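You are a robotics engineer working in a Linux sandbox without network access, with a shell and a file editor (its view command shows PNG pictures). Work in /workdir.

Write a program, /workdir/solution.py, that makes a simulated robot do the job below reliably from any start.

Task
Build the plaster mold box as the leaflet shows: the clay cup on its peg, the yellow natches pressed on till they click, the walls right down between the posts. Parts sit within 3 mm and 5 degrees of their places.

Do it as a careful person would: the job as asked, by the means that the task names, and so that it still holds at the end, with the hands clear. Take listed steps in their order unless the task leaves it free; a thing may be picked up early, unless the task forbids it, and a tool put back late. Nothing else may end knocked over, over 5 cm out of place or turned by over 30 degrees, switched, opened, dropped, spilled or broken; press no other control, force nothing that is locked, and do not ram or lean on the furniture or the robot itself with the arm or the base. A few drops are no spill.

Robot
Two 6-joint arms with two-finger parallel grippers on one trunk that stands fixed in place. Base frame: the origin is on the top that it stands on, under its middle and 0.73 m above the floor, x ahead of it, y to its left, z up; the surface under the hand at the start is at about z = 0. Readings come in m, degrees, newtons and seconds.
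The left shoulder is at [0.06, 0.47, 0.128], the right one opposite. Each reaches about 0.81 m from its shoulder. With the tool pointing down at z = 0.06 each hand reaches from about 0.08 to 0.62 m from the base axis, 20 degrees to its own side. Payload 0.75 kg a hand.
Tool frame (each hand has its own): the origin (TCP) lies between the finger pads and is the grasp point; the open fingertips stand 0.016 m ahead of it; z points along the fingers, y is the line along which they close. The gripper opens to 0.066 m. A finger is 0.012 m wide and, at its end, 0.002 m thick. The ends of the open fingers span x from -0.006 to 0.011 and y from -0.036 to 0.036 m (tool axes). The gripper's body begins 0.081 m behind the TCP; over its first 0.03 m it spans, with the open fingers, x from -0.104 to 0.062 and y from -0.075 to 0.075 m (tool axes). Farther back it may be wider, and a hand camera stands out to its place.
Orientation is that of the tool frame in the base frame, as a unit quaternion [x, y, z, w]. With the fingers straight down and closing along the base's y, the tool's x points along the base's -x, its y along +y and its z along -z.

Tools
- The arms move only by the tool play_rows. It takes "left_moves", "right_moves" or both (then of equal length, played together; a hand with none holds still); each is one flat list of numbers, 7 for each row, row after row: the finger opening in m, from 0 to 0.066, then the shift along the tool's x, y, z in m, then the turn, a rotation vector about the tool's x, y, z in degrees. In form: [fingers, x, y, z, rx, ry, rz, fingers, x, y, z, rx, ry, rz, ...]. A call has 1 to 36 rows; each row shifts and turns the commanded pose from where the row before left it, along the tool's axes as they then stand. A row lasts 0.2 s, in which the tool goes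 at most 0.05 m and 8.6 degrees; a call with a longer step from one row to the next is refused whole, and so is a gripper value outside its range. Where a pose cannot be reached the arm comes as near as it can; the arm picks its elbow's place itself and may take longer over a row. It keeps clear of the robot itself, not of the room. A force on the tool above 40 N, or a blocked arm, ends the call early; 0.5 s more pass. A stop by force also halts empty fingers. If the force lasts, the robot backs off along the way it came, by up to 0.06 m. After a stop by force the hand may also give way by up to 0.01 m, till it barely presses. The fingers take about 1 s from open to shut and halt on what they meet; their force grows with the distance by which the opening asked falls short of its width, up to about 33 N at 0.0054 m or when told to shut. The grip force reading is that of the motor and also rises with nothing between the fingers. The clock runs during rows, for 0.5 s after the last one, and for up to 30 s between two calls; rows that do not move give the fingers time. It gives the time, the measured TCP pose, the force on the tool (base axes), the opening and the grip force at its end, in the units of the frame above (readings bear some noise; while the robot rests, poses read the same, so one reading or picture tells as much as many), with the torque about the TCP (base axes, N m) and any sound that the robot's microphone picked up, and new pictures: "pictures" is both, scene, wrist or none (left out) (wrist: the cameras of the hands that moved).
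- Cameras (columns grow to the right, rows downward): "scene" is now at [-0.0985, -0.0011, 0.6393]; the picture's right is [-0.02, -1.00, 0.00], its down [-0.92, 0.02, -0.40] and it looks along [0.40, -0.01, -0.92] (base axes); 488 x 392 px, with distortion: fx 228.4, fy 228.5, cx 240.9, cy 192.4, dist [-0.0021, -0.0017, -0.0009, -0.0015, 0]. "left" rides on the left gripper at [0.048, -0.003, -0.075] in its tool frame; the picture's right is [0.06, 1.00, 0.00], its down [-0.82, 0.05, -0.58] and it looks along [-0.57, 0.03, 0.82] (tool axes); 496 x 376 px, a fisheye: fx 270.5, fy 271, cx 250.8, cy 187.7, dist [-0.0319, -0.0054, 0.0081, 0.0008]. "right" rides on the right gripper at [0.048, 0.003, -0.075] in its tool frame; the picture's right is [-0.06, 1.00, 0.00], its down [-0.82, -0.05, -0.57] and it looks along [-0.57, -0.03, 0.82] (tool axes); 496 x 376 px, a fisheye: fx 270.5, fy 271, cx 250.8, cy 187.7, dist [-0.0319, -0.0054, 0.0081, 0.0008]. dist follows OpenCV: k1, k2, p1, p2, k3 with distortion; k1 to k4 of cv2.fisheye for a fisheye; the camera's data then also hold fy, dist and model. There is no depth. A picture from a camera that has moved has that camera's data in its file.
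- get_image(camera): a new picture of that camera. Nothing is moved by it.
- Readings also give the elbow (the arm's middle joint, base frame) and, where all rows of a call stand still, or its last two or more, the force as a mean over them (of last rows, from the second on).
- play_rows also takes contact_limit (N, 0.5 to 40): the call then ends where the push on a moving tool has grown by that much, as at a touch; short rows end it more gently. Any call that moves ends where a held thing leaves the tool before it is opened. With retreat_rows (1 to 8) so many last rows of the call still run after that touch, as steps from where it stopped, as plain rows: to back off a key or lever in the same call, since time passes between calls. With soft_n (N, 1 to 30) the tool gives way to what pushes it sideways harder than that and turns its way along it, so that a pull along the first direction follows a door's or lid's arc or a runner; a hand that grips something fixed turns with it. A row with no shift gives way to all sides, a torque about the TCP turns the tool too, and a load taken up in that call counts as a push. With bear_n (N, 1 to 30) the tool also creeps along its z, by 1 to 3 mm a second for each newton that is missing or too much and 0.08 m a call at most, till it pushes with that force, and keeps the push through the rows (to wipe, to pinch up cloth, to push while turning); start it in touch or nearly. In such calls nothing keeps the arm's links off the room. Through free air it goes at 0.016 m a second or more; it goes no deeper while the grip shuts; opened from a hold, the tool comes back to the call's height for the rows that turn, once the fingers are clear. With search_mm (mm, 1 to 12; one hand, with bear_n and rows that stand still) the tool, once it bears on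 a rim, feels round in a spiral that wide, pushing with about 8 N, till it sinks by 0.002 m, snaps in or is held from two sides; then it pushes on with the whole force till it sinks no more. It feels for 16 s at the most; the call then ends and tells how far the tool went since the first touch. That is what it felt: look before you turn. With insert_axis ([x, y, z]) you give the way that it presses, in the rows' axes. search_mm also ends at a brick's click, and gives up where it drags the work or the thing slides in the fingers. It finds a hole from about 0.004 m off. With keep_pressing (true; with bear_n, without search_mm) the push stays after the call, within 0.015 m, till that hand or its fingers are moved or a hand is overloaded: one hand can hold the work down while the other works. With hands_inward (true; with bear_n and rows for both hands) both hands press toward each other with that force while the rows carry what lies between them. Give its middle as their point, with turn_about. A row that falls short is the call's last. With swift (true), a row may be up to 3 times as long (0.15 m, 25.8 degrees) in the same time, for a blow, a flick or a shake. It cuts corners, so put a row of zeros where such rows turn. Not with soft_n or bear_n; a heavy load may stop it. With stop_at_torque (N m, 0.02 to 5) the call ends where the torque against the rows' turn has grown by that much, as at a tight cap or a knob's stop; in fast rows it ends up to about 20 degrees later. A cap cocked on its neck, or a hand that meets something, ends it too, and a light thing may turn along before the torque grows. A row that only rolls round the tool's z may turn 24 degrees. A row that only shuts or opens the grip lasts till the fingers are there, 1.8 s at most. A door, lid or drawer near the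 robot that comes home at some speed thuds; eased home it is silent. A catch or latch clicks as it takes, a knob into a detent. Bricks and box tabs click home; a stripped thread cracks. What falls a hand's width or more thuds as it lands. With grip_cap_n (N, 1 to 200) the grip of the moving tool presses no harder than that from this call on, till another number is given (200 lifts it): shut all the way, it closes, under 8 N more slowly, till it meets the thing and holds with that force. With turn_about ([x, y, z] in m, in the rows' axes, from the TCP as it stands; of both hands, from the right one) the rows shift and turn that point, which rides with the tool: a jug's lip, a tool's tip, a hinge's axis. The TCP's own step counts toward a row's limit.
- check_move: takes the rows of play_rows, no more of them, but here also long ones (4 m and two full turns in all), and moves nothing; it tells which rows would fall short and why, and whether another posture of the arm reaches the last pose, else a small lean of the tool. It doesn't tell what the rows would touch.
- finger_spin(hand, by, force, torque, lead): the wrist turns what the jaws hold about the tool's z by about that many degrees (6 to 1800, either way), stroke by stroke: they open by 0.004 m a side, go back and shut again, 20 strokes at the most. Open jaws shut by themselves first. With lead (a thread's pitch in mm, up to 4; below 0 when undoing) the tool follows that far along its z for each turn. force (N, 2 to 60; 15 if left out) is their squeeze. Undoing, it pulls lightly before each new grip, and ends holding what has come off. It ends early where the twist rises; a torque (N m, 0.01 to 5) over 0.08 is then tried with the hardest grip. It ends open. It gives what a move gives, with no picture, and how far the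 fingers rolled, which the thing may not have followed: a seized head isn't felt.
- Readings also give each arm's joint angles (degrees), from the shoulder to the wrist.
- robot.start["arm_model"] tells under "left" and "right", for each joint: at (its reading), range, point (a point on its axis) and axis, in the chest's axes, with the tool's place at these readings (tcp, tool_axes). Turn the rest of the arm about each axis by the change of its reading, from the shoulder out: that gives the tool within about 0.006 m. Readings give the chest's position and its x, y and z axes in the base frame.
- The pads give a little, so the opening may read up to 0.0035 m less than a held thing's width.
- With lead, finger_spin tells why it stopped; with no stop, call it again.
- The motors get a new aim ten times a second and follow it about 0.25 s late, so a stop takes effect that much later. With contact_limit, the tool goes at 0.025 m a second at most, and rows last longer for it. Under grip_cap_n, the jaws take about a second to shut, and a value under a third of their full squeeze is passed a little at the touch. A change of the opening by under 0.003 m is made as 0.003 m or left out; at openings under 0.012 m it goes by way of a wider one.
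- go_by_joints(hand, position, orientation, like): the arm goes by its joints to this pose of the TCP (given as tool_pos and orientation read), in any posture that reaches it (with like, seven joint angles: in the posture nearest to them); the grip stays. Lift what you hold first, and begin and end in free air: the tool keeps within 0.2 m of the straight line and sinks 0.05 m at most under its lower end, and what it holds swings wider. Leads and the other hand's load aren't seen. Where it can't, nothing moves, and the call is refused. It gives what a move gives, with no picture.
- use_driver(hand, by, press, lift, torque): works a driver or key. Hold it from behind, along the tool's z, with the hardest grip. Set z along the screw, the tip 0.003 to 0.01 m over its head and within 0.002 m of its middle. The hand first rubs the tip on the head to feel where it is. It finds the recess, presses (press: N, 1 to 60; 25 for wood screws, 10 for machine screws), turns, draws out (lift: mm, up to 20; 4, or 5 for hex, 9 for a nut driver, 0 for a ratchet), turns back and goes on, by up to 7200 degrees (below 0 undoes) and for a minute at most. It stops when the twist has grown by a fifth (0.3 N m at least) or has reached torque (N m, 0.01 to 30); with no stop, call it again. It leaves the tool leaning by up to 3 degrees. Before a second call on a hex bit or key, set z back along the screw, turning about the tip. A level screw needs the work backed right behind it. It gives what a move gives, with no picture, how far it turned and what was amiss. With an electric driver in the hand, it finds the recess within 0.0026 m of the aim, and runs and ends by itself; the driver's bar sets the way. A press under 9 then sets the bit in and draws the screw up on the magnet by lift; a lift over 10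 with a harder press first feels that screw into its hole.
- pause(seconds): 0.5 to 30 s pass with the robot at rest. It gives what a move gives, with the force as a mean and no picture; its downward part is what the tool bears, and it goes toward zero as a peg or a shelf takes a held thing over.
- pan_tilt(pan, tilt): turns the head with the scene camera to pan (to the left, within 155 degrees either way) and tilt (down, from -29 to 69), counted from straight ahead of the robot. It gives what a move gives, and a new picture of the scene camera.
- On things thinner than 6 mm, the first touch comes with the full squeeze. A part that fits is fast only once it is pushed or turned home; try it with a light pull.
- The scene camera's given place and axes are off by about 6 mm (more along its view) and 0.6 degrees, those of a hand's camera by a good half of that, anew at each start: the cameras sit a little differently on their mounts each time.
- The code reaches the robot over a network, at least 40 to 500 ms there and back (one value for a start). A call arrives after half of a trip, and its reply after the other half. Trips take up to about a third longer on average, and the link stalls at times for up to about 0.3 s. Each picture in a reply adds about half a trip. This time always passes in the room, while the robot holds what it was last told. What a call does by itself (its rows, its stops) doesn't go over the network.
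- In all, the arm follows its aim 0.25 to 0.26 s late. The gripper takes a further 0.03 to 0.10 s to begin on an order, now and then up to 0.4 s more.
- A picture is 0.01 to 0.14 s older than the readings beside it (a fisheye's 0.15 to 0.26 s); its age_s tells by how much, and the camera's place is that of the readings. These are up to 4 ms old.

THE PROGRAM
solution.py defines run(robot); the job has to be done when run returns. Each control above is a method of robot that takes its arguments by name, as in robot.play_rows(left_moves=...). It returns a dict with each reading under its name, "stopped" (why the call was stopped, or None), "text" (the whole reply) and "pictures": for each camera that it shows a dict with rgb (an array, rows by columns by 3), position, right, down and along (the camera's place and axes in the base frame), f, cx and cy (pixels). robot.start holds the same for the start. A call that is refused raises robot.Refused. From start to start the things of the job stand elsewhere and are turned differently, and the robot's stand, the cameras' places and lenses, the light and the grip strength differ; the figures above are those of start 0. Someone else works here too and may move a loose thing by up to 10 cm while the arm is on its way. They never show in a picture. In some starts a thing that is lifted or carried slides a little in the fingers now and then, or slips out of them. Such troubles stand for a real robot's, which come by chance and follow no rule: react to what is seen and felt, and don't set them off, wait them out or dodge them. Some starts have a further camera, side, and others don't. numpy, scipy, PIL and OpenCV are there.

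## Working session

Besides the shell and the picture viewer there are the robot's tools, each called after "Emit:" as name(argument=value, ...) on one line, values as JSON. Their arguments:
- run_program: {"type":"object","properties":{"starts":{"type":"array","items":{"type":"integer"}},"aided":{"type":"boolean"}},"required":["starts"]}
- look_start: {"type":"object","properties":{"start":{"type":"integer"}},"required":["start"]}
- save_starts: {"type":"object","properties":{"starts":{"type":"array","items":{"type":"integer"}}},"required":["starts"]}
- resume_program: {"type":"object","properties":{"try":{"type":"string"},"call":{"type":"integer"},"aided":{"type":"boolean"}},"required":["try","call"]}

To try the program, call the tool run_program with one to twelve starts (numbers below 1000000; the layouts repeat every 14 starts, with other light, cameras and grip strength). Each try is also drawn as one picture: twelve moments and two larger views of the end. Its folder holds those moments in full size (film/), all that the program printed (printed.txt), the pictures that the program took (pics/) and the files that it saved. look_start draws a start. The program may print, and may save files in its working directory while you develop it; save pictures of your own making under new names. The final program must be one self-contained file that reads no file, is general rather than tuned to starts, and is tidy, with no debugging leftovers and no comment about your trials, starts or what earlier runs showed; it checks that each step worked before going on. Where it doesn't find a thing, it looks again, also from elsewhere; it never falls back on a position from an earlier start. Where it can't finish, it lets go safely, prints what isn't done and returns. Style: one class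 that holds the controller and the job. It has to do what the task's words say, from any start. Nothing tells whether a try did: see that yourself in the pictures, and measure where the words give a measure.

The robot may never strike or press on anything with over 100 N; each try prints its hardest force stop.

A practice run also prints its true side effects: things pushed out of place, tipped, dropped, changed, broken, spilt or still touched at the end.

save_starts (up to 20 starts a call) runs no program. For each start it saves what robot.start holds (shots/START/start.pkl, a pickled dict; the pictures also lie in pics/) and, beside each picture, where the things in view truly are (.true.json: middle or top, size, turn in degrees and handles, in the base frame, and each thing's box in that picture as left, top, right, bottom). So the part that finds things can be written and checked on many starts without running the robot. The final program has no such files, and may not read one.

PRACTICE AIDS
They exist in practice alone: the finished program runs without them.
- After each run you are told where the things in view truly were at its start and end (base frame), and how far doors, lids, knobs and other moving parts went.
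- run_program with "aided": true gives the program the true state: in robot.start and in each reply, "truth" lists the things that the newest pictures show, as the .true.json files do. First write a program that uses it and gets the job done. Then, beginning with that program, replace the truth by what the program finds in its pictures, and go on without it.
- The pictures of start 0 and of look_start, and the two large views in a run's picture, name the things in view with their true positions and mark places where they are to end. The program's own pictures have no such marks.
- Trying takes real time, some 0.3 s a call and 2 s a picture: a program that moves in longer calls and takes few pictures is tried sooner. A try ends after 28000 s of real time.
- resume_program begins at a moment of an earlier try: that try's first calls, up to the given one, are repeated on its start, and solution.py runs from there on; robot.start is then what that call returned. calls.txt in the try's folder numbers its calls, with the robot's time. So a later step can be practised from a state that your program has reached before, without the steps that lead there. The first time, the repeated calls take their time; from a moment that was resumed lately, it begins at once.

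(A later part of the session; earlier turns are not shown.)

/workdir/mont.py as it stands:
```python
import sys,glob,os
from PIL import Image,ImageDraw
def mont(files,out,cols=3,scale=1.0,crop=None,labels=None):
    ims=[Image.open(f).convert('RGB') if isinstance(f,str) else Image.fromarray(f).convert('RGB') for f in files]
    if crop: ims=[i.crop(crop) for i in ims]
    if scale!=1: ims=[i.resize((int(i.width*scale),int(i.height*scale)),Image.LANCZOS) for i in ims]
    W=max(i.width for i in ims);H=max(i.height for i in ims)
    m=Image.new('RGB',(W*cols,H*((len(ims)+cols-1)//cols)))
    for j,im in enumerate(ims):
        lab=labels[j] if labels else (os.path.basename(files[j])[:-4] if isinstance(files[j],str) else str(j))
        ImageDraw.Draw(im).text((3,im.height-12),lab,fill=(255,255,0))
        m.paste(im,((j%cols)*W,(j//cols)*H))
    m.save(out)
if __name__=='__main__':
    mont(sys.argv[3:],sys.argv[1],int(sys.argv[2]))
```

View /workdir/v/cups.png

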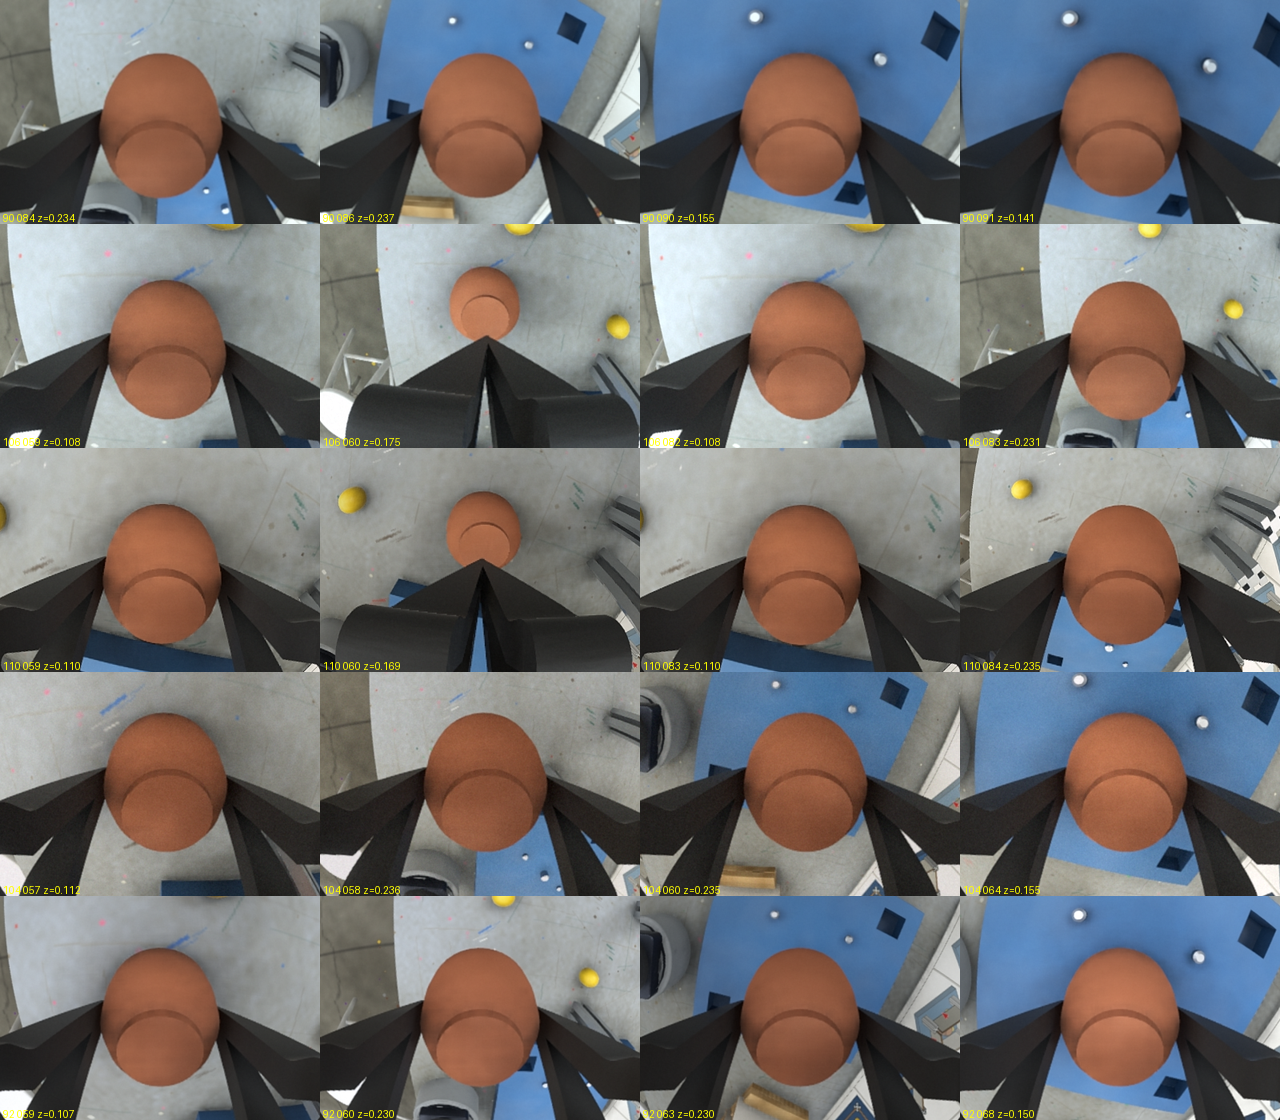

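Emit:
run_program(starts=[111,112,113,114,115,116,117,118,119,120,121,122])

```text
start 111: the program ran to its end; ended at 840 s after 359 calls; force stops 0; side effects: none; picture: runs/041_start111/film.png
truly, at the start (base frame, m): clay cup model middle [-0.001, 0.115, 0.027], turned -79.0 degrees; corner post middle [0.215, 0.138, 0.049], turned -79.0 degrees; corner post middle [0.232, 0.232, 0.049], turned -101.0 degrees; corner post middle [0.295, 0.184, 0.049], turned -73.0 degrees; corner post middle [0.225, 0.318, 0.049], turned -109.0 degrees; cottle wall middle [0.184, -0.212, 0.05], turned 4.0 degrees; cottle wall middle [0.187, -0.258, 0.05], turned 4.0 degrees; cottle wall middle [0.19, -0.303, 0.05], turned 4.0 degrees; cottle wall middle [0.193, -0.349, 0.05], turned 4.0 degrees; yellow natch middle [0.134, 0.234, 0.01], turned 122.0 degrees; yellow natch middle [0.161, 0.297, 0.01], turned 53.0 degrees; yellow natch middle [0.074, 0.336, 0.01], turned 70.0 degrees; mold box leaflet middle [0.42, -0.131, 0.133], turned -90.0 degrees; mold board middle [0.174, -0.017, 0.02], turned -90.0 degrees; wall rack middle [0.189, -0.28, 0.012], turned -86.0 degrees; kit box leaflet middle [0.648, 0.033, 0.133], turned 90.0 degrees
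truly, at the end (base frame, m): clay cup model middle [0.173, -0.017, 0.055], turned 149.0 degrees; corner post middle [0.244, -0.087, 0.059], turned -90.0 degrees; corner post middle [0.244, 0.054, 0.059], turned 180.0 degrees; corner post middle [0.104, 0.054, 0.059], turned -90.0 degrees; corner post middle [0.104, -0.087, 0.059], turned -180.0 degrees; cottle wall middle [0.173, 0.054, 0.066], turned 180.0 degrees; cottle wall middle [0.173, -0.087, 0.066], turned 0.0 degrees; cottle wall middle [0.104, -0.016, 0.066], turned 90.0 degrees; cottle wall middle [0.243, -0.016, 0.066], turned 90.0 degrees; yellow natch middle [0.21, -0.053, 0.038], turned 137.0 degrees; yellow natch middle [0.21, 0.019, 0.038], turned 113.0 degrees; yellow natch middle [0.138, 0.019, 0.038], turned -47.0 degrees; wall rack middle [0.189, -0.281, 0.012], turned -86.0 degrees; mold box leaflet middle [0.42, -0.131, 0.133], turned -90.0 degrees; mold board middle [0.174, -0.017, 0.02], turned -90.0 degrees; totem leaflet middle [0.275, -0.751, 0.133], turned 0.0 degrees
The mold box is built.

start 112: the program ran to its end; ended at 865 s after 344 calls; force stops 0; side effects: none; picture: runs/041_start112/film.png
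truly, at the start (base frame, m): clay cup model middle [0.124, 0.169, 0.027], turned -74.0 degrees; corner post middle [0.254, 0.139, 0.049], turned -51.0 degrees; corner post middle [0.203, 0.127, 0.049], turned -87.0 degrees; corner post middle [0.243, 0.249, 0.049], turned -60.0 degrees; corner post middle [0.204, 0.299, 0.049], turned -111.0 degrees; cottle wall middle [0.148, -0.192, 0.05], turned 0.0 degrees; cottle wall middle [0.148, -0.238, 0.05], turned 0.0 degrees; cottle wall middle [0.148, -0.284, 0.05], turned 0.0 degrees; cottle wall middle [0.148, -0.33, 0.05], turned 0.0 degrees; yellow natch middle [0.047, 0.253, 0.01], turned 85.0 degrees; yellow natch middle [0.148, 0.236, 0.01], turned 90.0 degrees; yellow natch middle [0.08, 0.313, 0.01], turned 88.0 degrees; totem leaflet middle [0.275, -0.751, 0.133], turned 0.0 degrees; wall rack middle [0.148, -0.261, 0.012], turned -90.0 degrees; glaze jar middle [0.645, -0.72, 0.053], turned 14.0 degrees; mold box leaflet middle [0.396, -0.089, 0.133], turned -88.0 degrees
truly, at the end (base frame, m): clay cup model middle [0.174, -0.016, 0.055], turned -74.0 degrees; corner post middle [0.104, 0.053, 0.059], turned -90.0 degrees; corner post middle [0.244, 0.053, 0.059], turned -180.0 degrees; corner post middle [0.104, -0.087, 0.059], turned -90.0 degrees; corner post middle [0.244, -0.087, 0.059], turned 180.0 degrees; cottle wall middle [0.173, -0.087, 0.066], turned 0.0 degrees; cottle wall middle [0.103, -0.016, 0.066], turned 90.0 degrees; cottle wall middle [0.175, 0.053, 0.066], turned 180.0 degrees; cottle wall middle [0.244, -0.017, 0.066], turned -90.0 degrees; yellow natch middle [0.21, -0.053, 0.038], turned 124.0 degrees; yellow natch middle [0.138, 0.019, 0.038], turned -29.0 degrees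; yellow natch middle [0.21, 0.019, 0.038], turned -138.0 degrees; wall rack middle [0.148, -0.262, 0.012], turned -90.0 degrees; mold box leaflet middle [0.396, -0.089, 0.133], turned -88.0 degrees; mold board middle [0.174, -0.017, 0.02], turned -90.0 degrees; totem leaflet middle [0.275, -0.751, 0.133], turned 0.0 degrees
The mold box is built.

start 113: the program ran to its end; ended at 843 s after 366 calls; force stops 0; side effects: none; picture: runs/041_start113/film.png
truly, at the start (base frame, m): clay cup model middle [0.022, 0.157, 0.027], turned -123.0 degrees; corner post middle [0.166, 0.209, 0.049], turned -115.0 degrees; corner post middle [0.246, 0.132, 0.049], turned -102.0 degrees; corner post middle [0.17, 0.257, 0.049], turned -79.0 degrees; corner post middle [0.317, 0.283, 0.049], turned -105.0 degrees; cottle wall middle [0.146, -0.193, 0.05], turned 2.0 degrees; cottle wall middle [0.147, -0.239, 0.05], turned 2.0 degrees; cottle wall middle [0.149, -0.285, 0.05], turned 2.0 degrees; cottle wall middle [0.151, -0.331, 0.05], turned 2.0 degrees; yellow natch middle [0.137, 0.147, 0.01], turned 116.0 degrees; yellow natch middle [0.16, 0.34, 0.01], turned 102.0 degrees; yellow natch middle [-0.003, 0.361, 0.01], turned 96.0 degrees; totem leaflet middle [0.275, -0.751, 0.133], turned 0.0 degrees; mold box leaflet middle [0.41, -0.146, 0.133], turned -97.0 degrees; wall rack middle [0.148, -0.262, 0.012], turned -88.0 degrees; glaze jar middle [0.645, -0.72, 0.053], turned 14.0 degrees
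truly, at the end (base frame, m): clay cup model middle [0.174, -0.016, 0.055], turned -123.0 degrees; corner post middle [0.244, 0.053, 0.059], turned -90.0 degrees; corner post middle [0.104, -0.087, 0.059], turned -90.0 degrees; corner post middle [0.244, -0.087, 0.059], turned -90.0 degrees; corner post middle [0.104, 0.053, 0.059], turned -90.0 degrees; cottle wall middle [0.173, 0.053, 0.066], turned 180.0 degrees; cottle wall middle [0.104, -0.016, 0.066], turned 90.0 degrees; cottle wall middle [0.244, -0.017, 0.066], turned 90.0 degrees; cottle wall middle [0.173, -0.087, 0.066], turned 180.0 degrees; yellow natch middle [0.21, -0.053, 0.038], turned 148.0 degrees; yellow natch middle [0.21, 0.019, 0.038], turned -169.0 degrees; yellow natch middle [0.138, 0.019, 0.038], turned 9.0 degrees; wall rack middle [0.148, -0.262, 0.012], turned -88.0 degrees; mold box leaflet middle [0.41, -0.146, 0.133], turned -97.0 degrees; mold board middle [0.174, -0.017, 0.02], turned -90.0 degrees; totem leaflet middle [0.275, -0.751, 0.133], turned 0.0 degrees
The mold box is built.

start 114: the program ran to its end; ended at 944 s after 348 calls; force stops 0; side effects: none; picture: runs/041_start114/film.png
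truly, at the start (base frame, m): clay cup model middle [0.056, 0.183, 0.027], turned -79.0 degrees; corner post middle [0.219, 0.119, 0.049], turned -69.0 degrees; corner post middle [0.265, 0.149, 0.049], turned -76.0 degrees; corner post middle [0.268, 0.269, 0.049], turned -88.0 degrees; corner post middle [0.21, 0.362, 0.049], turned -97.0 degrees; cottle wall middle [0.194, -0.18, 0.05], turned 1.0 degrees; cottle wall middle [0.195, -0.226, 0.05], turned 1.0 degrees; cottle wall middle [0.195, -0.272, 0.05], turned 1.0 degrees; cottle wall middle [0.196, -0.318, 0.05], turned 1.0 degrees; yellow natch middle [0.205, 0.218, 0.01], turned 111.0 degrees; yellow natch middle [0.019, 0.339, 0.01], turned 124.0 degrees; yellow natch middle [0.133, 0.258, 0.01], turned 105.0 degrees; totem leaflet middle [0.275, -0.751, 0.133], turned 0.0 degrees; wall rack middle [0.195, -0.249, 0.012], turned -89.0 degrees; glaze jar middle [0.645, -0.72, 0.053], turned 14.0 degrees; mold box leaflet middle [0.408, -0.083, 0.133], turned -91.0 degrees
truly, at the end (base frame, m): clay cup model middle [0.174, -0.017, 0.055], turned -63.0 degrees; corner post middle [0.104, -0.087, 0.059], turned -179.0 degrees; corner post middle [0.244, 0.053, 0.059], turned 0.0 degrees; corner post middle [0.104, 0.053, 0.059], turned 180.0 degrees; corner post middle [0.244, -0.087, 0.059], turned 180.0 degrees; cottle wall middle [0.173, -0.086, 0.066], turned 0.0 degrees; cottle wall middle [0.104, -0.017, 0.066], turned 90.0 degrees; cottle wall middle [0.244, -0.016, 0.066], turned 90.0 degrees; cottle wall middle [0.173, 0.053, 0.066], turned 179.0 degrees; yellow natch middle [0.21, 0.019, 0.038], turned -117.0 degrees; yellow natch middle [0.138, 0.019, 0.038], turned 17.0 degrees; yellow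 natch middle [0.21, -0.053, 0.038], turned 122.0 degrees; wall rack middle [0.195, -0.249, 0.012], turned -89.0 degrees; mold box leaflet middle [0.408, -0.083, 0.133], turned -91.0 degrees; mold board middle [0.174, -0.017, 0.02], turned -90.0 degrees; totem leaflet middle [0.275, -0.751, 0.133], turned 0.0 degrees
Another attempt at the natch 1: the natch is no longer where it was.
The mold box is built.

start 115: the program ran to its end; ended at 880 s after 347 calls; force stops 0; side effects: none; picture: runs/041_start115/film.png
truly, at the start (base frame, m): clay cup model middle [0.006, 0.148, 0.027], turned -65.0 degrees; corner post middle [0.254, 0.15, 0.049], turned -59.0 degrees; corner post middle [0.201, 0.142, 0.049], turned -55.0 degrees; corner post middle [0.247, 0.33, 0.049], turned -91.0 degrees; corner post middle [0.33, 0.337, 0.049], turned -84.0 degrees; cottle wall middle [0.089, -0.189, 0.05], turned 10.0 degrees; cottle wall middle [0.097, -0.235, 0.05], turned 10.0 degrees; cottle wall middle [0.105, -0.28, 0.05], turned 10.0 degrees; cottle wall middle [0.113, -0.325, 0.05], turned 10.0 degrees; yellow natch middle [0.027, 0.213, 0.01], turned 81.0 degrees; yellow natch middle [0.044, 0.298, 0.01], turned 59.0 degrees; yellow natch middle [0.195, 0.426, 0.01], turned 103.0 degrees; totem leaflet middle [0.275, -0.751, 0.133], turned 0.0 degrees; glaze jar middle [0.645, -0.72, 0.053], turned 14.0 degrees; wall rack middle [0.101, -0.257, 0.012], turned -80.0 degrees
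truly, at the end (base frame, m): clay cup model middle [0.174, -0.016, 0.055], turned -5.0 degrees; corner post middle [0.244, 0.053, 0.059], turned -90.0 degrees; corner post middle [0.104, -0.087, 0.059], turned 180.0 degrees; corner post middle [0.244, -0.087, 0.059], turned -180.0 degrees; corner post middle [0.104, 0.053, 0.059], turned 179.0 degrees; cottle wall middle [0.174, 0.054, 0.066], turned -180.0 degrees; cottle wall middle [0.103, -0.017, 0.066], turned 90.0 degrees; cottle wall middle [0.245, -0.016, 0.066], turned 90.0 degrees; cottle wall middle [0.174, -0.088, 0.066], turned 180.0 degrees; yellow natch middle [0.21, -0.053, 0.038], turned 150.0 degrees; yellow natch middle [0.138, 0.019, 0.038], turned -92.0 degrees; wall rack middle [0.101, -0.257, 0.012], turned -80.0 degrees; mold board middle [0.174, -0.017, 0.02], turned -90.0 degrees; mold box leaflet middle [0.417, 0.012, 0.133], turned -94.0 degrees; totem leaflet middle [0.275, -0.751, 0.133], turned 0.0 degrees
The mold box is built.

start 116: the program ran to its end; ended at 839 s after 363 calls; force stops 0; side effects: none; picture: runs/041_start116/film.png
truly, at the start (base frame, m): clay cup model middle [0.055, 0.137, 0.027], turned -109.0 degrees; corner post middle [0.179, 0.212, 0.049], turned -65.0 degrees; corner post middle [0.205, 0.152, 0.049], turned -81.0 degrees; corner post middle [0.116, 0.306, 0.049], turned -104.0 degrees; corner post middle [0.246, 0.282, 0.049], turned -65.0 degrees; cottle wall middle [0.187, -0.224, 0.05], turned 31.0 degrees; cottle wall middle [0.211, -0.263, 0.05], turned 31.0 degrees; cottle wall middle [0.234, -0.303, 0.05], turned 31.0 degrees; cottle wall middle [0.258, -0.342, 0.05], turned 31.0 degrees; yellow natch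 middle [0.031, 0.297, 0.01], turned 59.0 degrees; yellow natch middle [0.024, 0.218, 0.01], turned 62.0 degrees; yellow natch middle [-0.022, 0.32, 0.01], turned 73.0 degrees; wall rack middle [0.222, -0.283, 0.012], turned -59.0 degrees; totem leaflet middle [0.275, -0.751, 0.133], turned 0.0 degrees; glaze jar middle [0.645, -0.72, 0.053], turned 14.0 degrees; mold box leaflet middle [0.441, -0.067, 0.133], turned -90.0 degrees
truly, at the end (base frame, m): clay cup model middle [0.174, -0.016, 0.055], turned -111.0 degrees; corner post middle [0.244, -0.087, 0.059], turned -90.0 degrees; corner post middle [0.104, -0.087, 0.059], turned -90.0 degrees; corner post middle [0.104, 0.053, 0.059], turned -90.0 degrees; corner post middle [0.244, 0.053, 0.059], turned -90.0 degrees; cottle wall middle [0.174, 0.053, 0.066], turned -180.0 degrees; cottle wall middle [0.104, -0.017, 0.066], turned 90.0 degrees; cottle wall middle [0.244, -0.016, 0.066], turned 90.0 degrees; cottle wall middle [0.174, -0.087, 0.066], turned 0.0 degrees; yellow natch middle [0.138, 0.019, 0.038], turned -45.0 degrees; yellow natch middle [0.21, -0.053, 0.038], turned 150.0 degrees; wall rack middle [0.222, -0.283, 0.012], turned -59.0 degrees; mold box leaflet middle [0.441, -0.067, 0.133], turned -90.0 degrees; mold board middle [0.174, -0.017, 0.02], turned -90.0 degrees; totem leaflet middle [0.275, -0.751, 0.133], turned 0.0 degrees
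The mold box is built.

start 117: the program ran to its end; ended at 1060 s after 393 calls; force stops 0; side effects: none; picture: runs/041_start117/film.png
truly, at the start (base frame, m): clay cup model middle [0.042, 0.198, 0.027], turned -104.0 degrees; corner post middle [0.133, 0.134, 0.049], turned -120.0 degrees; corner post middle [0.184, 0.188, 0.049], turned -102.0 degrees; corner post middle [0.292, 0.205, 0.049], turned -52.0 degrees; corner post middle [0.35, 0.37, 0.049], turned -70.0 degrees; cottle wall middle [0.083, -0.185, 0.05], turned -15.0 degrees; cottle wall middle [0.071, -0.23, 0.05], turned -15.0 degrees; cottle wall middle [0.059, -0.274, 0.05], turned -15.0 degrees; cottle wall middle [0.047, -0.319, 0.05], turned -15.0 degrees; yellow natch middle [0.012, 0.261, 0.01], turned 65.0 degrees; yellow natch middle [-0.014, 0.334, 0.01], turned 107.0 degrees; yellow natch middle [0.202, 0.367, 0.01], turned 62.0 degrees; mold box leaflet middle [0.397, -0.05, 0.133], turned -91.0 degrees; mold board middle [0.174, -0.017, 0.02], turned -90.0 degrees; kit box leaflet middle [0.648, 0.033, 0.133], turned 90.0 degrees; wall rack middle [0.065, -0.252, 0.012], turned -105.0 degrees
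truly, at the end (base frame, m): clay cup model middle [0.173, -0.017, 0.055], turned -69.0 degrees; corner post middle [0.104, -0.087, 0.059], turned -90.0 degrees; corner post middle [0.244, -0.087, 0.059], turned -90.0 degrees; corner post middle [0.244, 0.053, 0.059], turned -180.0 degrees; corner post middle [0.104, 0.053, 0.059], turned 0.0 degrees; cottle wall middle [0.174, 0.054, 0.066], turned -180.0 degrees; cottle wall middle [0.245, -0.016, 0.066], turned -90.0 degrees; cottle wall middle [0.104, -0.017, 0.066], turned -90.0 degrees; cottle wall middle [0.174, -0.086, 0.066], turned 0.0 degrees; yellow natch middle [0.21, -0.053, 0.038], turned 121.0 degrees; yellow natch middle [0.21, 0.019, 0.038], turned -89.0 degrees; yellow natch middle [0.138, 0.019, 0.038], turned -118.0 degrees; wall rack middle [0.065, -0.253, 0.012], turned -105.0 degrees; mold box leaflet middle [0.397, -0.05, 0.133], turned -91.0 degrees; mold board middle [0.174, -0.017, 0.02], turned -90.0 degrees; totem leaflet middle [0.275, -0.751, 0.133], turned 0.0 degrees
Another attempt at the near right post: the post is not between the fingers.
Another attempt at the near left post: no post was ready to be taken.
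The mold box is built.

start 118: the program ran to its end; ended at 901 s after 343 calls; force stops 0; side effects: none; picture: runs/041_start118/film.png
truly, at the start (base frame, m): clay cup model middle [0.07, 0.225, 0.027], turned -112.0 degrees; corner post middle [0.154, 0.172, 0.049], turned -122.0 degrees; corner post middle [0.229, 0.257, 0.049], turned -124.0 degrees; corner post middle [0.209, 0.393, 0.049], turned -107.0 degrees; corner post middle [0.36, 0.312, 0.049], turned -85.0 degrees; cottle wall middle [0.155, -0.22, 0.05], turned 16.0 degrees; cottle wall middle [0.168, -0.265, 0.05], turned 16.0 degrees; cottle wall middle [0.181, -0.309, 0.05], turned 16.0 degrees; cottle wall middle [0.194, -0.353, 0.05], turned 16.0 degrees; yellow natch middle [-0.004, 0.32, 0.01], turned 91.0 degrees; yellow natch middle [-0.006, 0.362, 0.01], turned 92.0 degrees; yellow natch middle [0.172, 0.342, 0.01], turned 122.0 degrees; totem leaflet middle [0.275, -0.701, 0.133], turned 0.0 degrees; wall rack middle [0.175, -0.287, 0.012], turned -74.0 degrees; glaze jar middle [0.645, -0.67, 0.053], turned 14.0 degrees; glaze jar middle [0.76, -0.655, 0.053], turned 0.0 degrees
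truly, at the end (base frame, m): clay cup model middle [0.174, 0.034, 0.055], turned -97.0 degrees; corner post middle [0.244, 0.103, 0.059], turned 180.0 degrees; corner post middle [0.244, -0.037, 0.059], turned 179.0 degrees; corner post middle [0.104, -0.037, 0.059], turned -90.0 degrees; corner post middle [0.104, 0.103, 0.059], turned 90.0 degrees; cottle wall middle [0.173, 0.103, 0.066], turned -180.0 degrees; cottle wall middle [0.173, -0.037, 0.066], turned 0.0 degrees; cottle wall middle [0.104, 0.033, 0.066], turned 90.0 degrees; cottle wall middle [0.244, 0.034, 0.066], turned 90.0 degrees; yellow natch middle [0.21, -0.003, 0.038], turned 167.0 degrees; yellow natch middle [0.138, 0.069, 0.038], turned 3.0 degrees; yellow natch middle [0.21, 0.069, 0.038], turned 92.0 degrees; wall rack middle [0.175, -0.287, 0.012], turned -74.0 degrees; totem leaflet middle [0.275, -0.701, 0.133], turned 0.0 degrees; mold board middle [0.174, 0.033, 0.02], turned -90.0 degrees; mold box leaflet middle [0.439, -0.033, 0.133], turned -90.0 degrees
The mold box is built.

start 119: the program ran to its end; ended at 1000 s after 399 calls; force stops 0; side effects: none; picture: runs/041_start119/film.png
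truly, at the start (base frame, m): clay cup model middle [0.013, 0.114, 0.027], turned -115.0 degrees; corner post middle [0.19, 0.125, 0.049], turned -66.0 degrees; corner post middle [0.278, 0.267, 0.049], turned -124.0 degrees; corner post middle [0.124, 0.307, 0.049], turned -105.0 degrees; corner post middle [0.332, 0.306, 0.049], turned -51.0 degrees; cottle wall middle [0.182, -0.2, 0.05], turned -11.0 degrees; cottle wall middle [0.173, -0.245, 0.05], turned -11.0 degrees; cottle wall middle [0.164, -0.29, 0.05], turned -11.0 degrees; cottle wall middle [0.155, -0.335, 0.05], turned -11.0 degrees; yellow natch middle [0.126, 0.152, 0.01], turned 99.0 degrees; yellow natch middle [0.076, 0.337, 0.01], turned 123.0 degrees; yellow natch middle [0.029, 0.273, 0.01], turned 126.0 degrees; totem leaflet middle [0.275, -0.751, 0.133], turned 0.0 degrees; wall rack middle [0.168, -0.267, 0.012], turned -101.0 degrees; glaze jar middle [0.645, -0.72, 0.053], turned 14.0 degrees; mold box leaflet middle [0.431, -0.106, 0.133], turned -90.0 degrees
truly, at the end (base frame, m): clay cup model middle [0.174, -0.017, 0.055], turned -87.0 degrees; corner post middle [0.244, -0.087, 0.059], turned -90.0 degrees; corner post middle [0.104, 0.053, 0.059], turned 180.0 degrees; corner post middle [0.104, -0.087, 0.059], turned -90.0 degrees; corner post middle [0.244, 0.053, 0.059], turned 0.0 degrees; cottle wall middle [0.174, 0.053, 0.066], turned 180.0 degrees; cottle wall middle [0.243, -0.017, 0.066], turned 90.0 degrees; cottle wall middle [0.104, -0.016, 0.066], turned 90.0 degrees; cottle wall middle [0.174, -0.087, 0.066], turned 180.0 degrees; yellow natch middle [0.21, 0.019, 0.038], turned -153.0 degrees; yellow natch middle [0.138, 0.019, 0.038], turned 65.0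 degrees; yellow natch middle [0.21, -0.053, 0.038], turned -178.0 degrees; wall rack middle [0.168, -0.268, 0.012], turned -102.0 degrees; mold box leaflet middle [0.431, -0.106, 0.133], turned -90.0 degrees; mold board middle [0.174, -0.017, 0.02], turned -90.0 degrees; totem leaflet middle [0.275, -0.751, 0.133], turned 0.0 degrees
Another attempt at the cup: the cup is no longer where it was.
Another attempt at the natch 3: no natch was ready to be taken.
The mold box is built.

start 120: the program ran to its end; ended at 837 s after 340 calls; force stops 0; side effects: none; picture: runs/041_start120/film.png
truly, at the start (base frame, m): clay cup model middle [0.037, 0.226, 0.027], turned -59.0 degrees; corner post middle [0.169, 0.169, 0.049], turned -99.0 degrees; corner post middle [0.313, 0.29, 0.049], turned -100.0 degrees; corner post middle [0.236, 0.32, 0.049], turned -99.0 degrees; corner post middle [0.284, 0.406, 0.049], turned -52.0 degrees; cottle wall middle [0.206, -0.211, 0.05], turned -20.0 degrees; cottle wall middle [0.191, -0.254, 0.05], turned -20.0 degrees; cottle wall middle [0.175, -0.298, 0.05], turned -20.0 degrees; cottle wall middle [0.159, -0.341, 0.05], turned -20.0 degrees; yellow natch middle [0.169, 0.217, 0.01], turned 76.0 degrees; yellow natch middle [0.06, 0.293, 0.01], turned 93.0 degrees; yellow natch middle [0.032, 0.347, 0.01], turned 68.0 degrees; totem leaflet middle [0.275, -0.701, 0.133], turned 0.0 degrees; wall rack middle [0.183, -0.276, 0.012], turned -110.0 degrees; glaze jar middle [0.645, -0.67, 0.053], turned 14.0 degrees; glaze jar middle [0.76, -0.655, 0.053], turned 0.0 degrees
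truly, at the end (base frame, m): clay cup model middle [0.174, 0.033, 0.055], turned -44.0 degrees; corner post middle [0.244, -0.037, 0.059], turned -90.0 degrees; corner post middle [0.104, 0.103, 0.059], turned -90.0 degrees; corner post middle [0.104, -0.037, 0.059], turned -90.0 degrees; corner post middle [0.244, 0.103, 0.059], turned -90.0 degrees; cottle wall middle [0.244, 0.034, 0.066], turned 90.0 degrees; cottle wall middle [0.173, 0.103, 0.066], turned -179.0 degrees; cottle wall middle [0.104, 0.032, 0.066], turned 90.0 degrees; cottle wall middle [0.174, -0.037, 0.066], turned -180.0 degrees; yellow natch middle [0.21, 0.069, 0.038], turned 17.0 degrees; yellow natch middle [0.21, -0.003, 0.038], turned 153.0 degrees; yellow natch middle [0.138, 0.069, 0.038], turned -41.0 degrees; wall rack middle [0.183, -0.276, 0.012], turned -110.0 degrees; totem leaflet middle [0.275, -0.701, 0.133], turned 0.0 degrees; mold board middle [0.174, 0.033, 0.02], turned -90.0 degrees; mold box leaflet middle [0.41, -0.023, 0.133], turned -94.0 degrees
The mold box is built.

start 121: the program ran to its end; ended at 842 s after 339 calls; force stops 0; side effects: none; picture: runs/041_start121/film.png
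truly, at the start (base frame, m): clay cup model middle [0.142, 0.244, 0.027], turned -82.0 degrees; corner post middle [0.155, 0.125, 0.049], turned -89.0 degrees; corner post middle [0.368, 0.153, 0.049], turned -108.0 degrees; corner post middle [0.244, 0.332, 0.049], turned -89.0 degrees; corner post middle [0.347, 0.253, 0.049], turned -66.0 degrees; cottle wall middle [0.239, -0.221, 0.05], turned -3.0 degrees; cottle wall middle [0.236, -0.267, 0.05], turned -3.0 degrees; cottle wall middle [0.234, -0.313, 0.05], turned -3.0 degrees; cottle wall middle [0.231, -0.359, 0.05], turned -3.0 degrees; yellow natch middle [0.015, 0.292, 0.01], turned 114.0 degrees; yellow natch middle [0.181, 0.362, 0.01], turned 83.0 degrees; yellow natch middle [0.124, 0.35, 0.01], turned 113.0 degrees; wall rack middle [0.235, -0.29, 0.012], turned -93.0 degrees; totem leaflet middle [0.275, -0.751, 0.133], turned 0.0 degrees; mold box leaflet middle [0.432, -0.146, 0.133], turned -89.0 degrees; glaze jar middle [0.645, -0.72, 0.053], turned 14.0 degrees
truly, at the end (base frame, m): clay cup model middle [0.173, -0.016, 0.055], turned -97.0 degrees; corner post middle [0.244, -0.087, 0.059], turned -90.0 degrees; corner post middle [0.104, 0.053, 0.059], turned 180.0 degrees; corner post middle [0.104, -0.087, 0.059], turned -179.0 degrees; corner post middle [0.244, 0.053, 0.059], turned -90.0 degrees; cottle wall middle [0.244, -0.016, 0.066], turned 90.0 degrees; cottle wall middle [0.173, -0.087, 0.066], turned 0.0 degrees; cottle wall middle [0.104, -0.017, 0.066], turned 90.0 degrees; cottle wall middle [0.175, 0.053, 0.066], turned 180.0 degrees; yellow natch middle [0.21, -0.053, 0.038], turned 180.0 degrees; yellow natch middle [0.21, 0.019, 0.038], turned 177.0 degrees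; yellow natch middle [0.138, 0.019, 0.038], turned -56.0 degrees; wall rack middle [0.235, -0.291, 0.012], turned -93.0 degrees; mold box leaflet middle [0.432, -0.146, 0.133], turned -89.0 degrees; mold board middle [0.174, -0.017, 0.02], turned -90.0 degrees; totem leaflet middle [0.275, -0.751, 0.133], turned 0.0 degrees
The mold box is built.

start 122: the program ran to its end; ended at 913 s after 346 calls; force stops 0; side effects: none; picture: runs/041_start122/film.png
truly, at the start (base frame, m): clay cup model middle [0.04, 0.186, 0.027], turned -59.0 degrees; corner post middle [0.201, 0.159, 0.049], turned -84.0 degrees; corner post middle [0.314, 0.199, 0.049], turned -121.0 degrees; corner post middle [0.258, 0.309, 0.049], turned -53.0 degrees; corner post middle [0.197, 0.35, 0.049], turned -106.0 degrees; cottle wall middle [0.134, -0.216, 0.05], turned 32.0 degrees; cottle wall middle [0.158, -0.255, 0.05], turned 32.0 degrees; cottle wall middle [0.183, -0.294, 0.05], turned 32.0 degrees; cottle wall middle [0.207, -0.333, 0.05], turned 32.0 degrees; yellow natch middle [0.159, 0.209, 0.01], turned 103.0 degrees; yellow natch middle [0.089, 0.298, 0.01], turned 96.0 degrees; yellow natch middle [0.175, 0.302, 0.01], turned 91.0 degrees; totem leaflet middle [0.275, -0.751, 0.133], turned 0.0 degrees; wall rack middle [0.171, -0.274, 0.012], turned -58.0 degrees; glaze jar middle [0.645, -0.72, 0.053], turned 14.0 degrees; mold box leaflet middle [0.404, -0.1, 0.133], turned -95.0 degrees
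truly, at the end (base frame, m): clay cup model middle [0.173, -0.017, 0.055], turned -44.0 degrees; corner post middle [0.244, -0.087, 0.059], turned -91.0 degrees; corner post middle [0.104, 0.053, 0.059], turned -90.0 degrees; corner post middle [0.104, -0.087, 0.059], turned -90.0 degrees; corner post middle [0.244, 0.053, 0.059], turned -180.0 degrees; cottle wall middle [0.173, -0.086, 0.066], turned 0.0 degrees; cottle wall middle [0.104, -0.016, 0.066], turned 90.0 degrees; cottle wall middle [0.244, -0.017, 0.066], turned 90.0 degrees; cottle wall middle [0.173, 0.054, 0.066], turned 180.0 degrees; yellow natch middle [0.21, 0.019, 0.038], turned -137.0 degrees; yellow natch middle [0.21, -0.053, 0.038], turned 121.0 degrees; yellow natch middle [0.138, 0.019, 0.038], turned 1.0 degrees; wall rack middle [0.171, -0.274, 0.012], turned -58.0 degrees; mold box leaflet middle [0.404, -0.1, 0.133], turned -95.0 degrees; mold board middle [0.174, -0.017, 0.02], turned -90.0 degrees; totem leaflet middle [0.275, -0.751, 0.133], turned 0.0 degrees
Another attempt at the left wall: the left wall does not sit right.
The mold box is built.
```

```bash
cd /workdir && cmp solution.py solution_039.py && echo "solution.py unchanged"; grep -nE "open\(|pickle|truth|say\(|import " solution.py; for d in runs/039_* runs/040_* runs/041_*; do grep -h "Another\|Giving\|Not done\|Looking\|not clear" $d/printed.txt | sed "s|^|${d#*_} |"; done; python3 - <<'EOF'
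import glob,os,json
from mont import mont
fs=[];lb=[]
for s in range(111,123):
    f=sorted(glob.glob(f'runs/041_start{s}/pics/*_right.png'))[-3]
    fs.append(f); lb.append(f'{s} '+os.path.basename(f))
mont(fs,'v/end041.png',6,0.85,crop=(110,0,390,250),labels=lb)
n=lambda f:int(os.path.basename(f)[:3])
a=[f for f in sorted(glob.glob('runs/041_start117/pics/*_left.png')) if 165<=n(f)<=205][:16]
b=[f for f in sorted(glob.glob('runs/040_start108/pics/*_left.png')) if 215<=n(f)<=260][:16]
c=sorted(glob.glob('runs/041_start122/pics/*_left.png'))[-8:]
fs=a+b+c
mont(fs,'v/r041.png',8,0.36,labels=[f.split('start')[1].split('/')[0]+' '+os.path.basename(f)[:3] for f in fs])
EOF
```

```text
solution.py unchanged
2:from itertools import product
3:from types import SimpleNamespace
5:import cv2
6:import numpy as np
7:from scipy.optimize import least_squares
8:from scipy.spatial.transform import Rotation
start90 Another attempt at the cup: the cup is not between the fingers.
start90 Another attempt at the natch 2: the natch is no longer where it was.
start91 Another attempt at the natch 3: no natch was ready to be taken.
start94 Another attempt at the cup: the cup is no longer where it was.
start96 Another attempt at the cup: the cup is no longer where it was.
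start98 Another attempt at the natch 3: the natch is no longer where it was.
start105 Another attempt at the natch 3: no natch was ready to be taken.
start106 Another attempt at the cup: the cup is not between the fingers.
start106 Another attempt at the natch 1: the natch is no longer where it was.
start108 Another attempt at the near left post: the post is not between the fingers.
start110 Another attempt at the cup: the cup is not between the fingers.
start110 Another attempt at the far left post: the post is not between the fingers.
start110 Another attempt at the near left post: no post was ready to be taken.
start114 Another attempt at the natch 1: the natch is no longer where it was.
start117 Another attempt at the near right post: the post is not between the fingers.
start117 Another attempt at the near left post: no post was ready to be taken.
start119 Another attempt at the cup: the cup is no longer where it was.
start119 Another attempt at the natch 3: no natch was ready to be taken.
start122 Another attempt at the left wall: the left wall does not sit right.
```

View /workdir/v/end041.png

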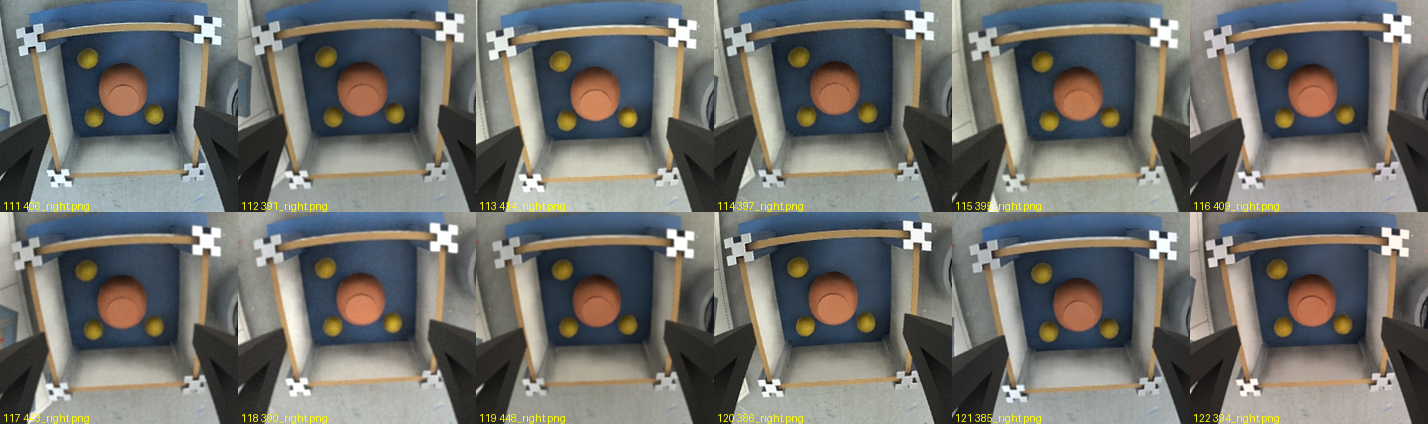

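View /workdir/v/r041.png

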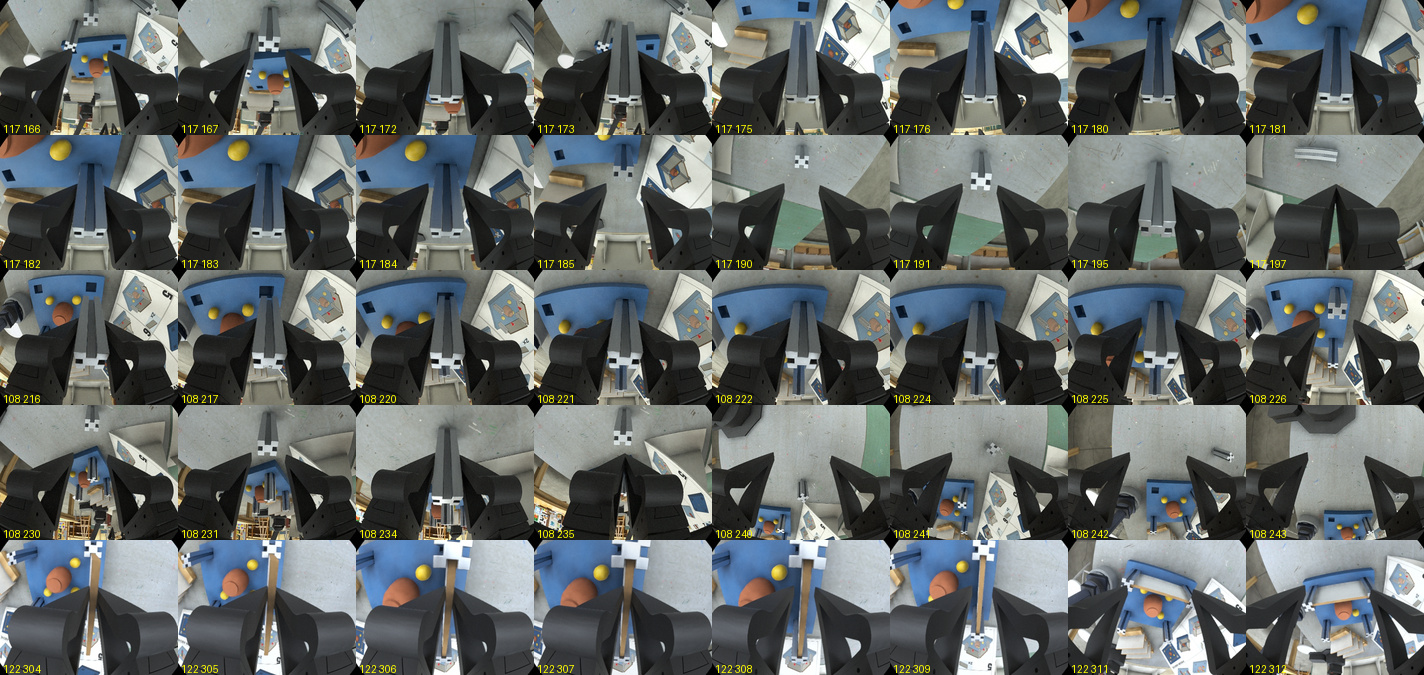

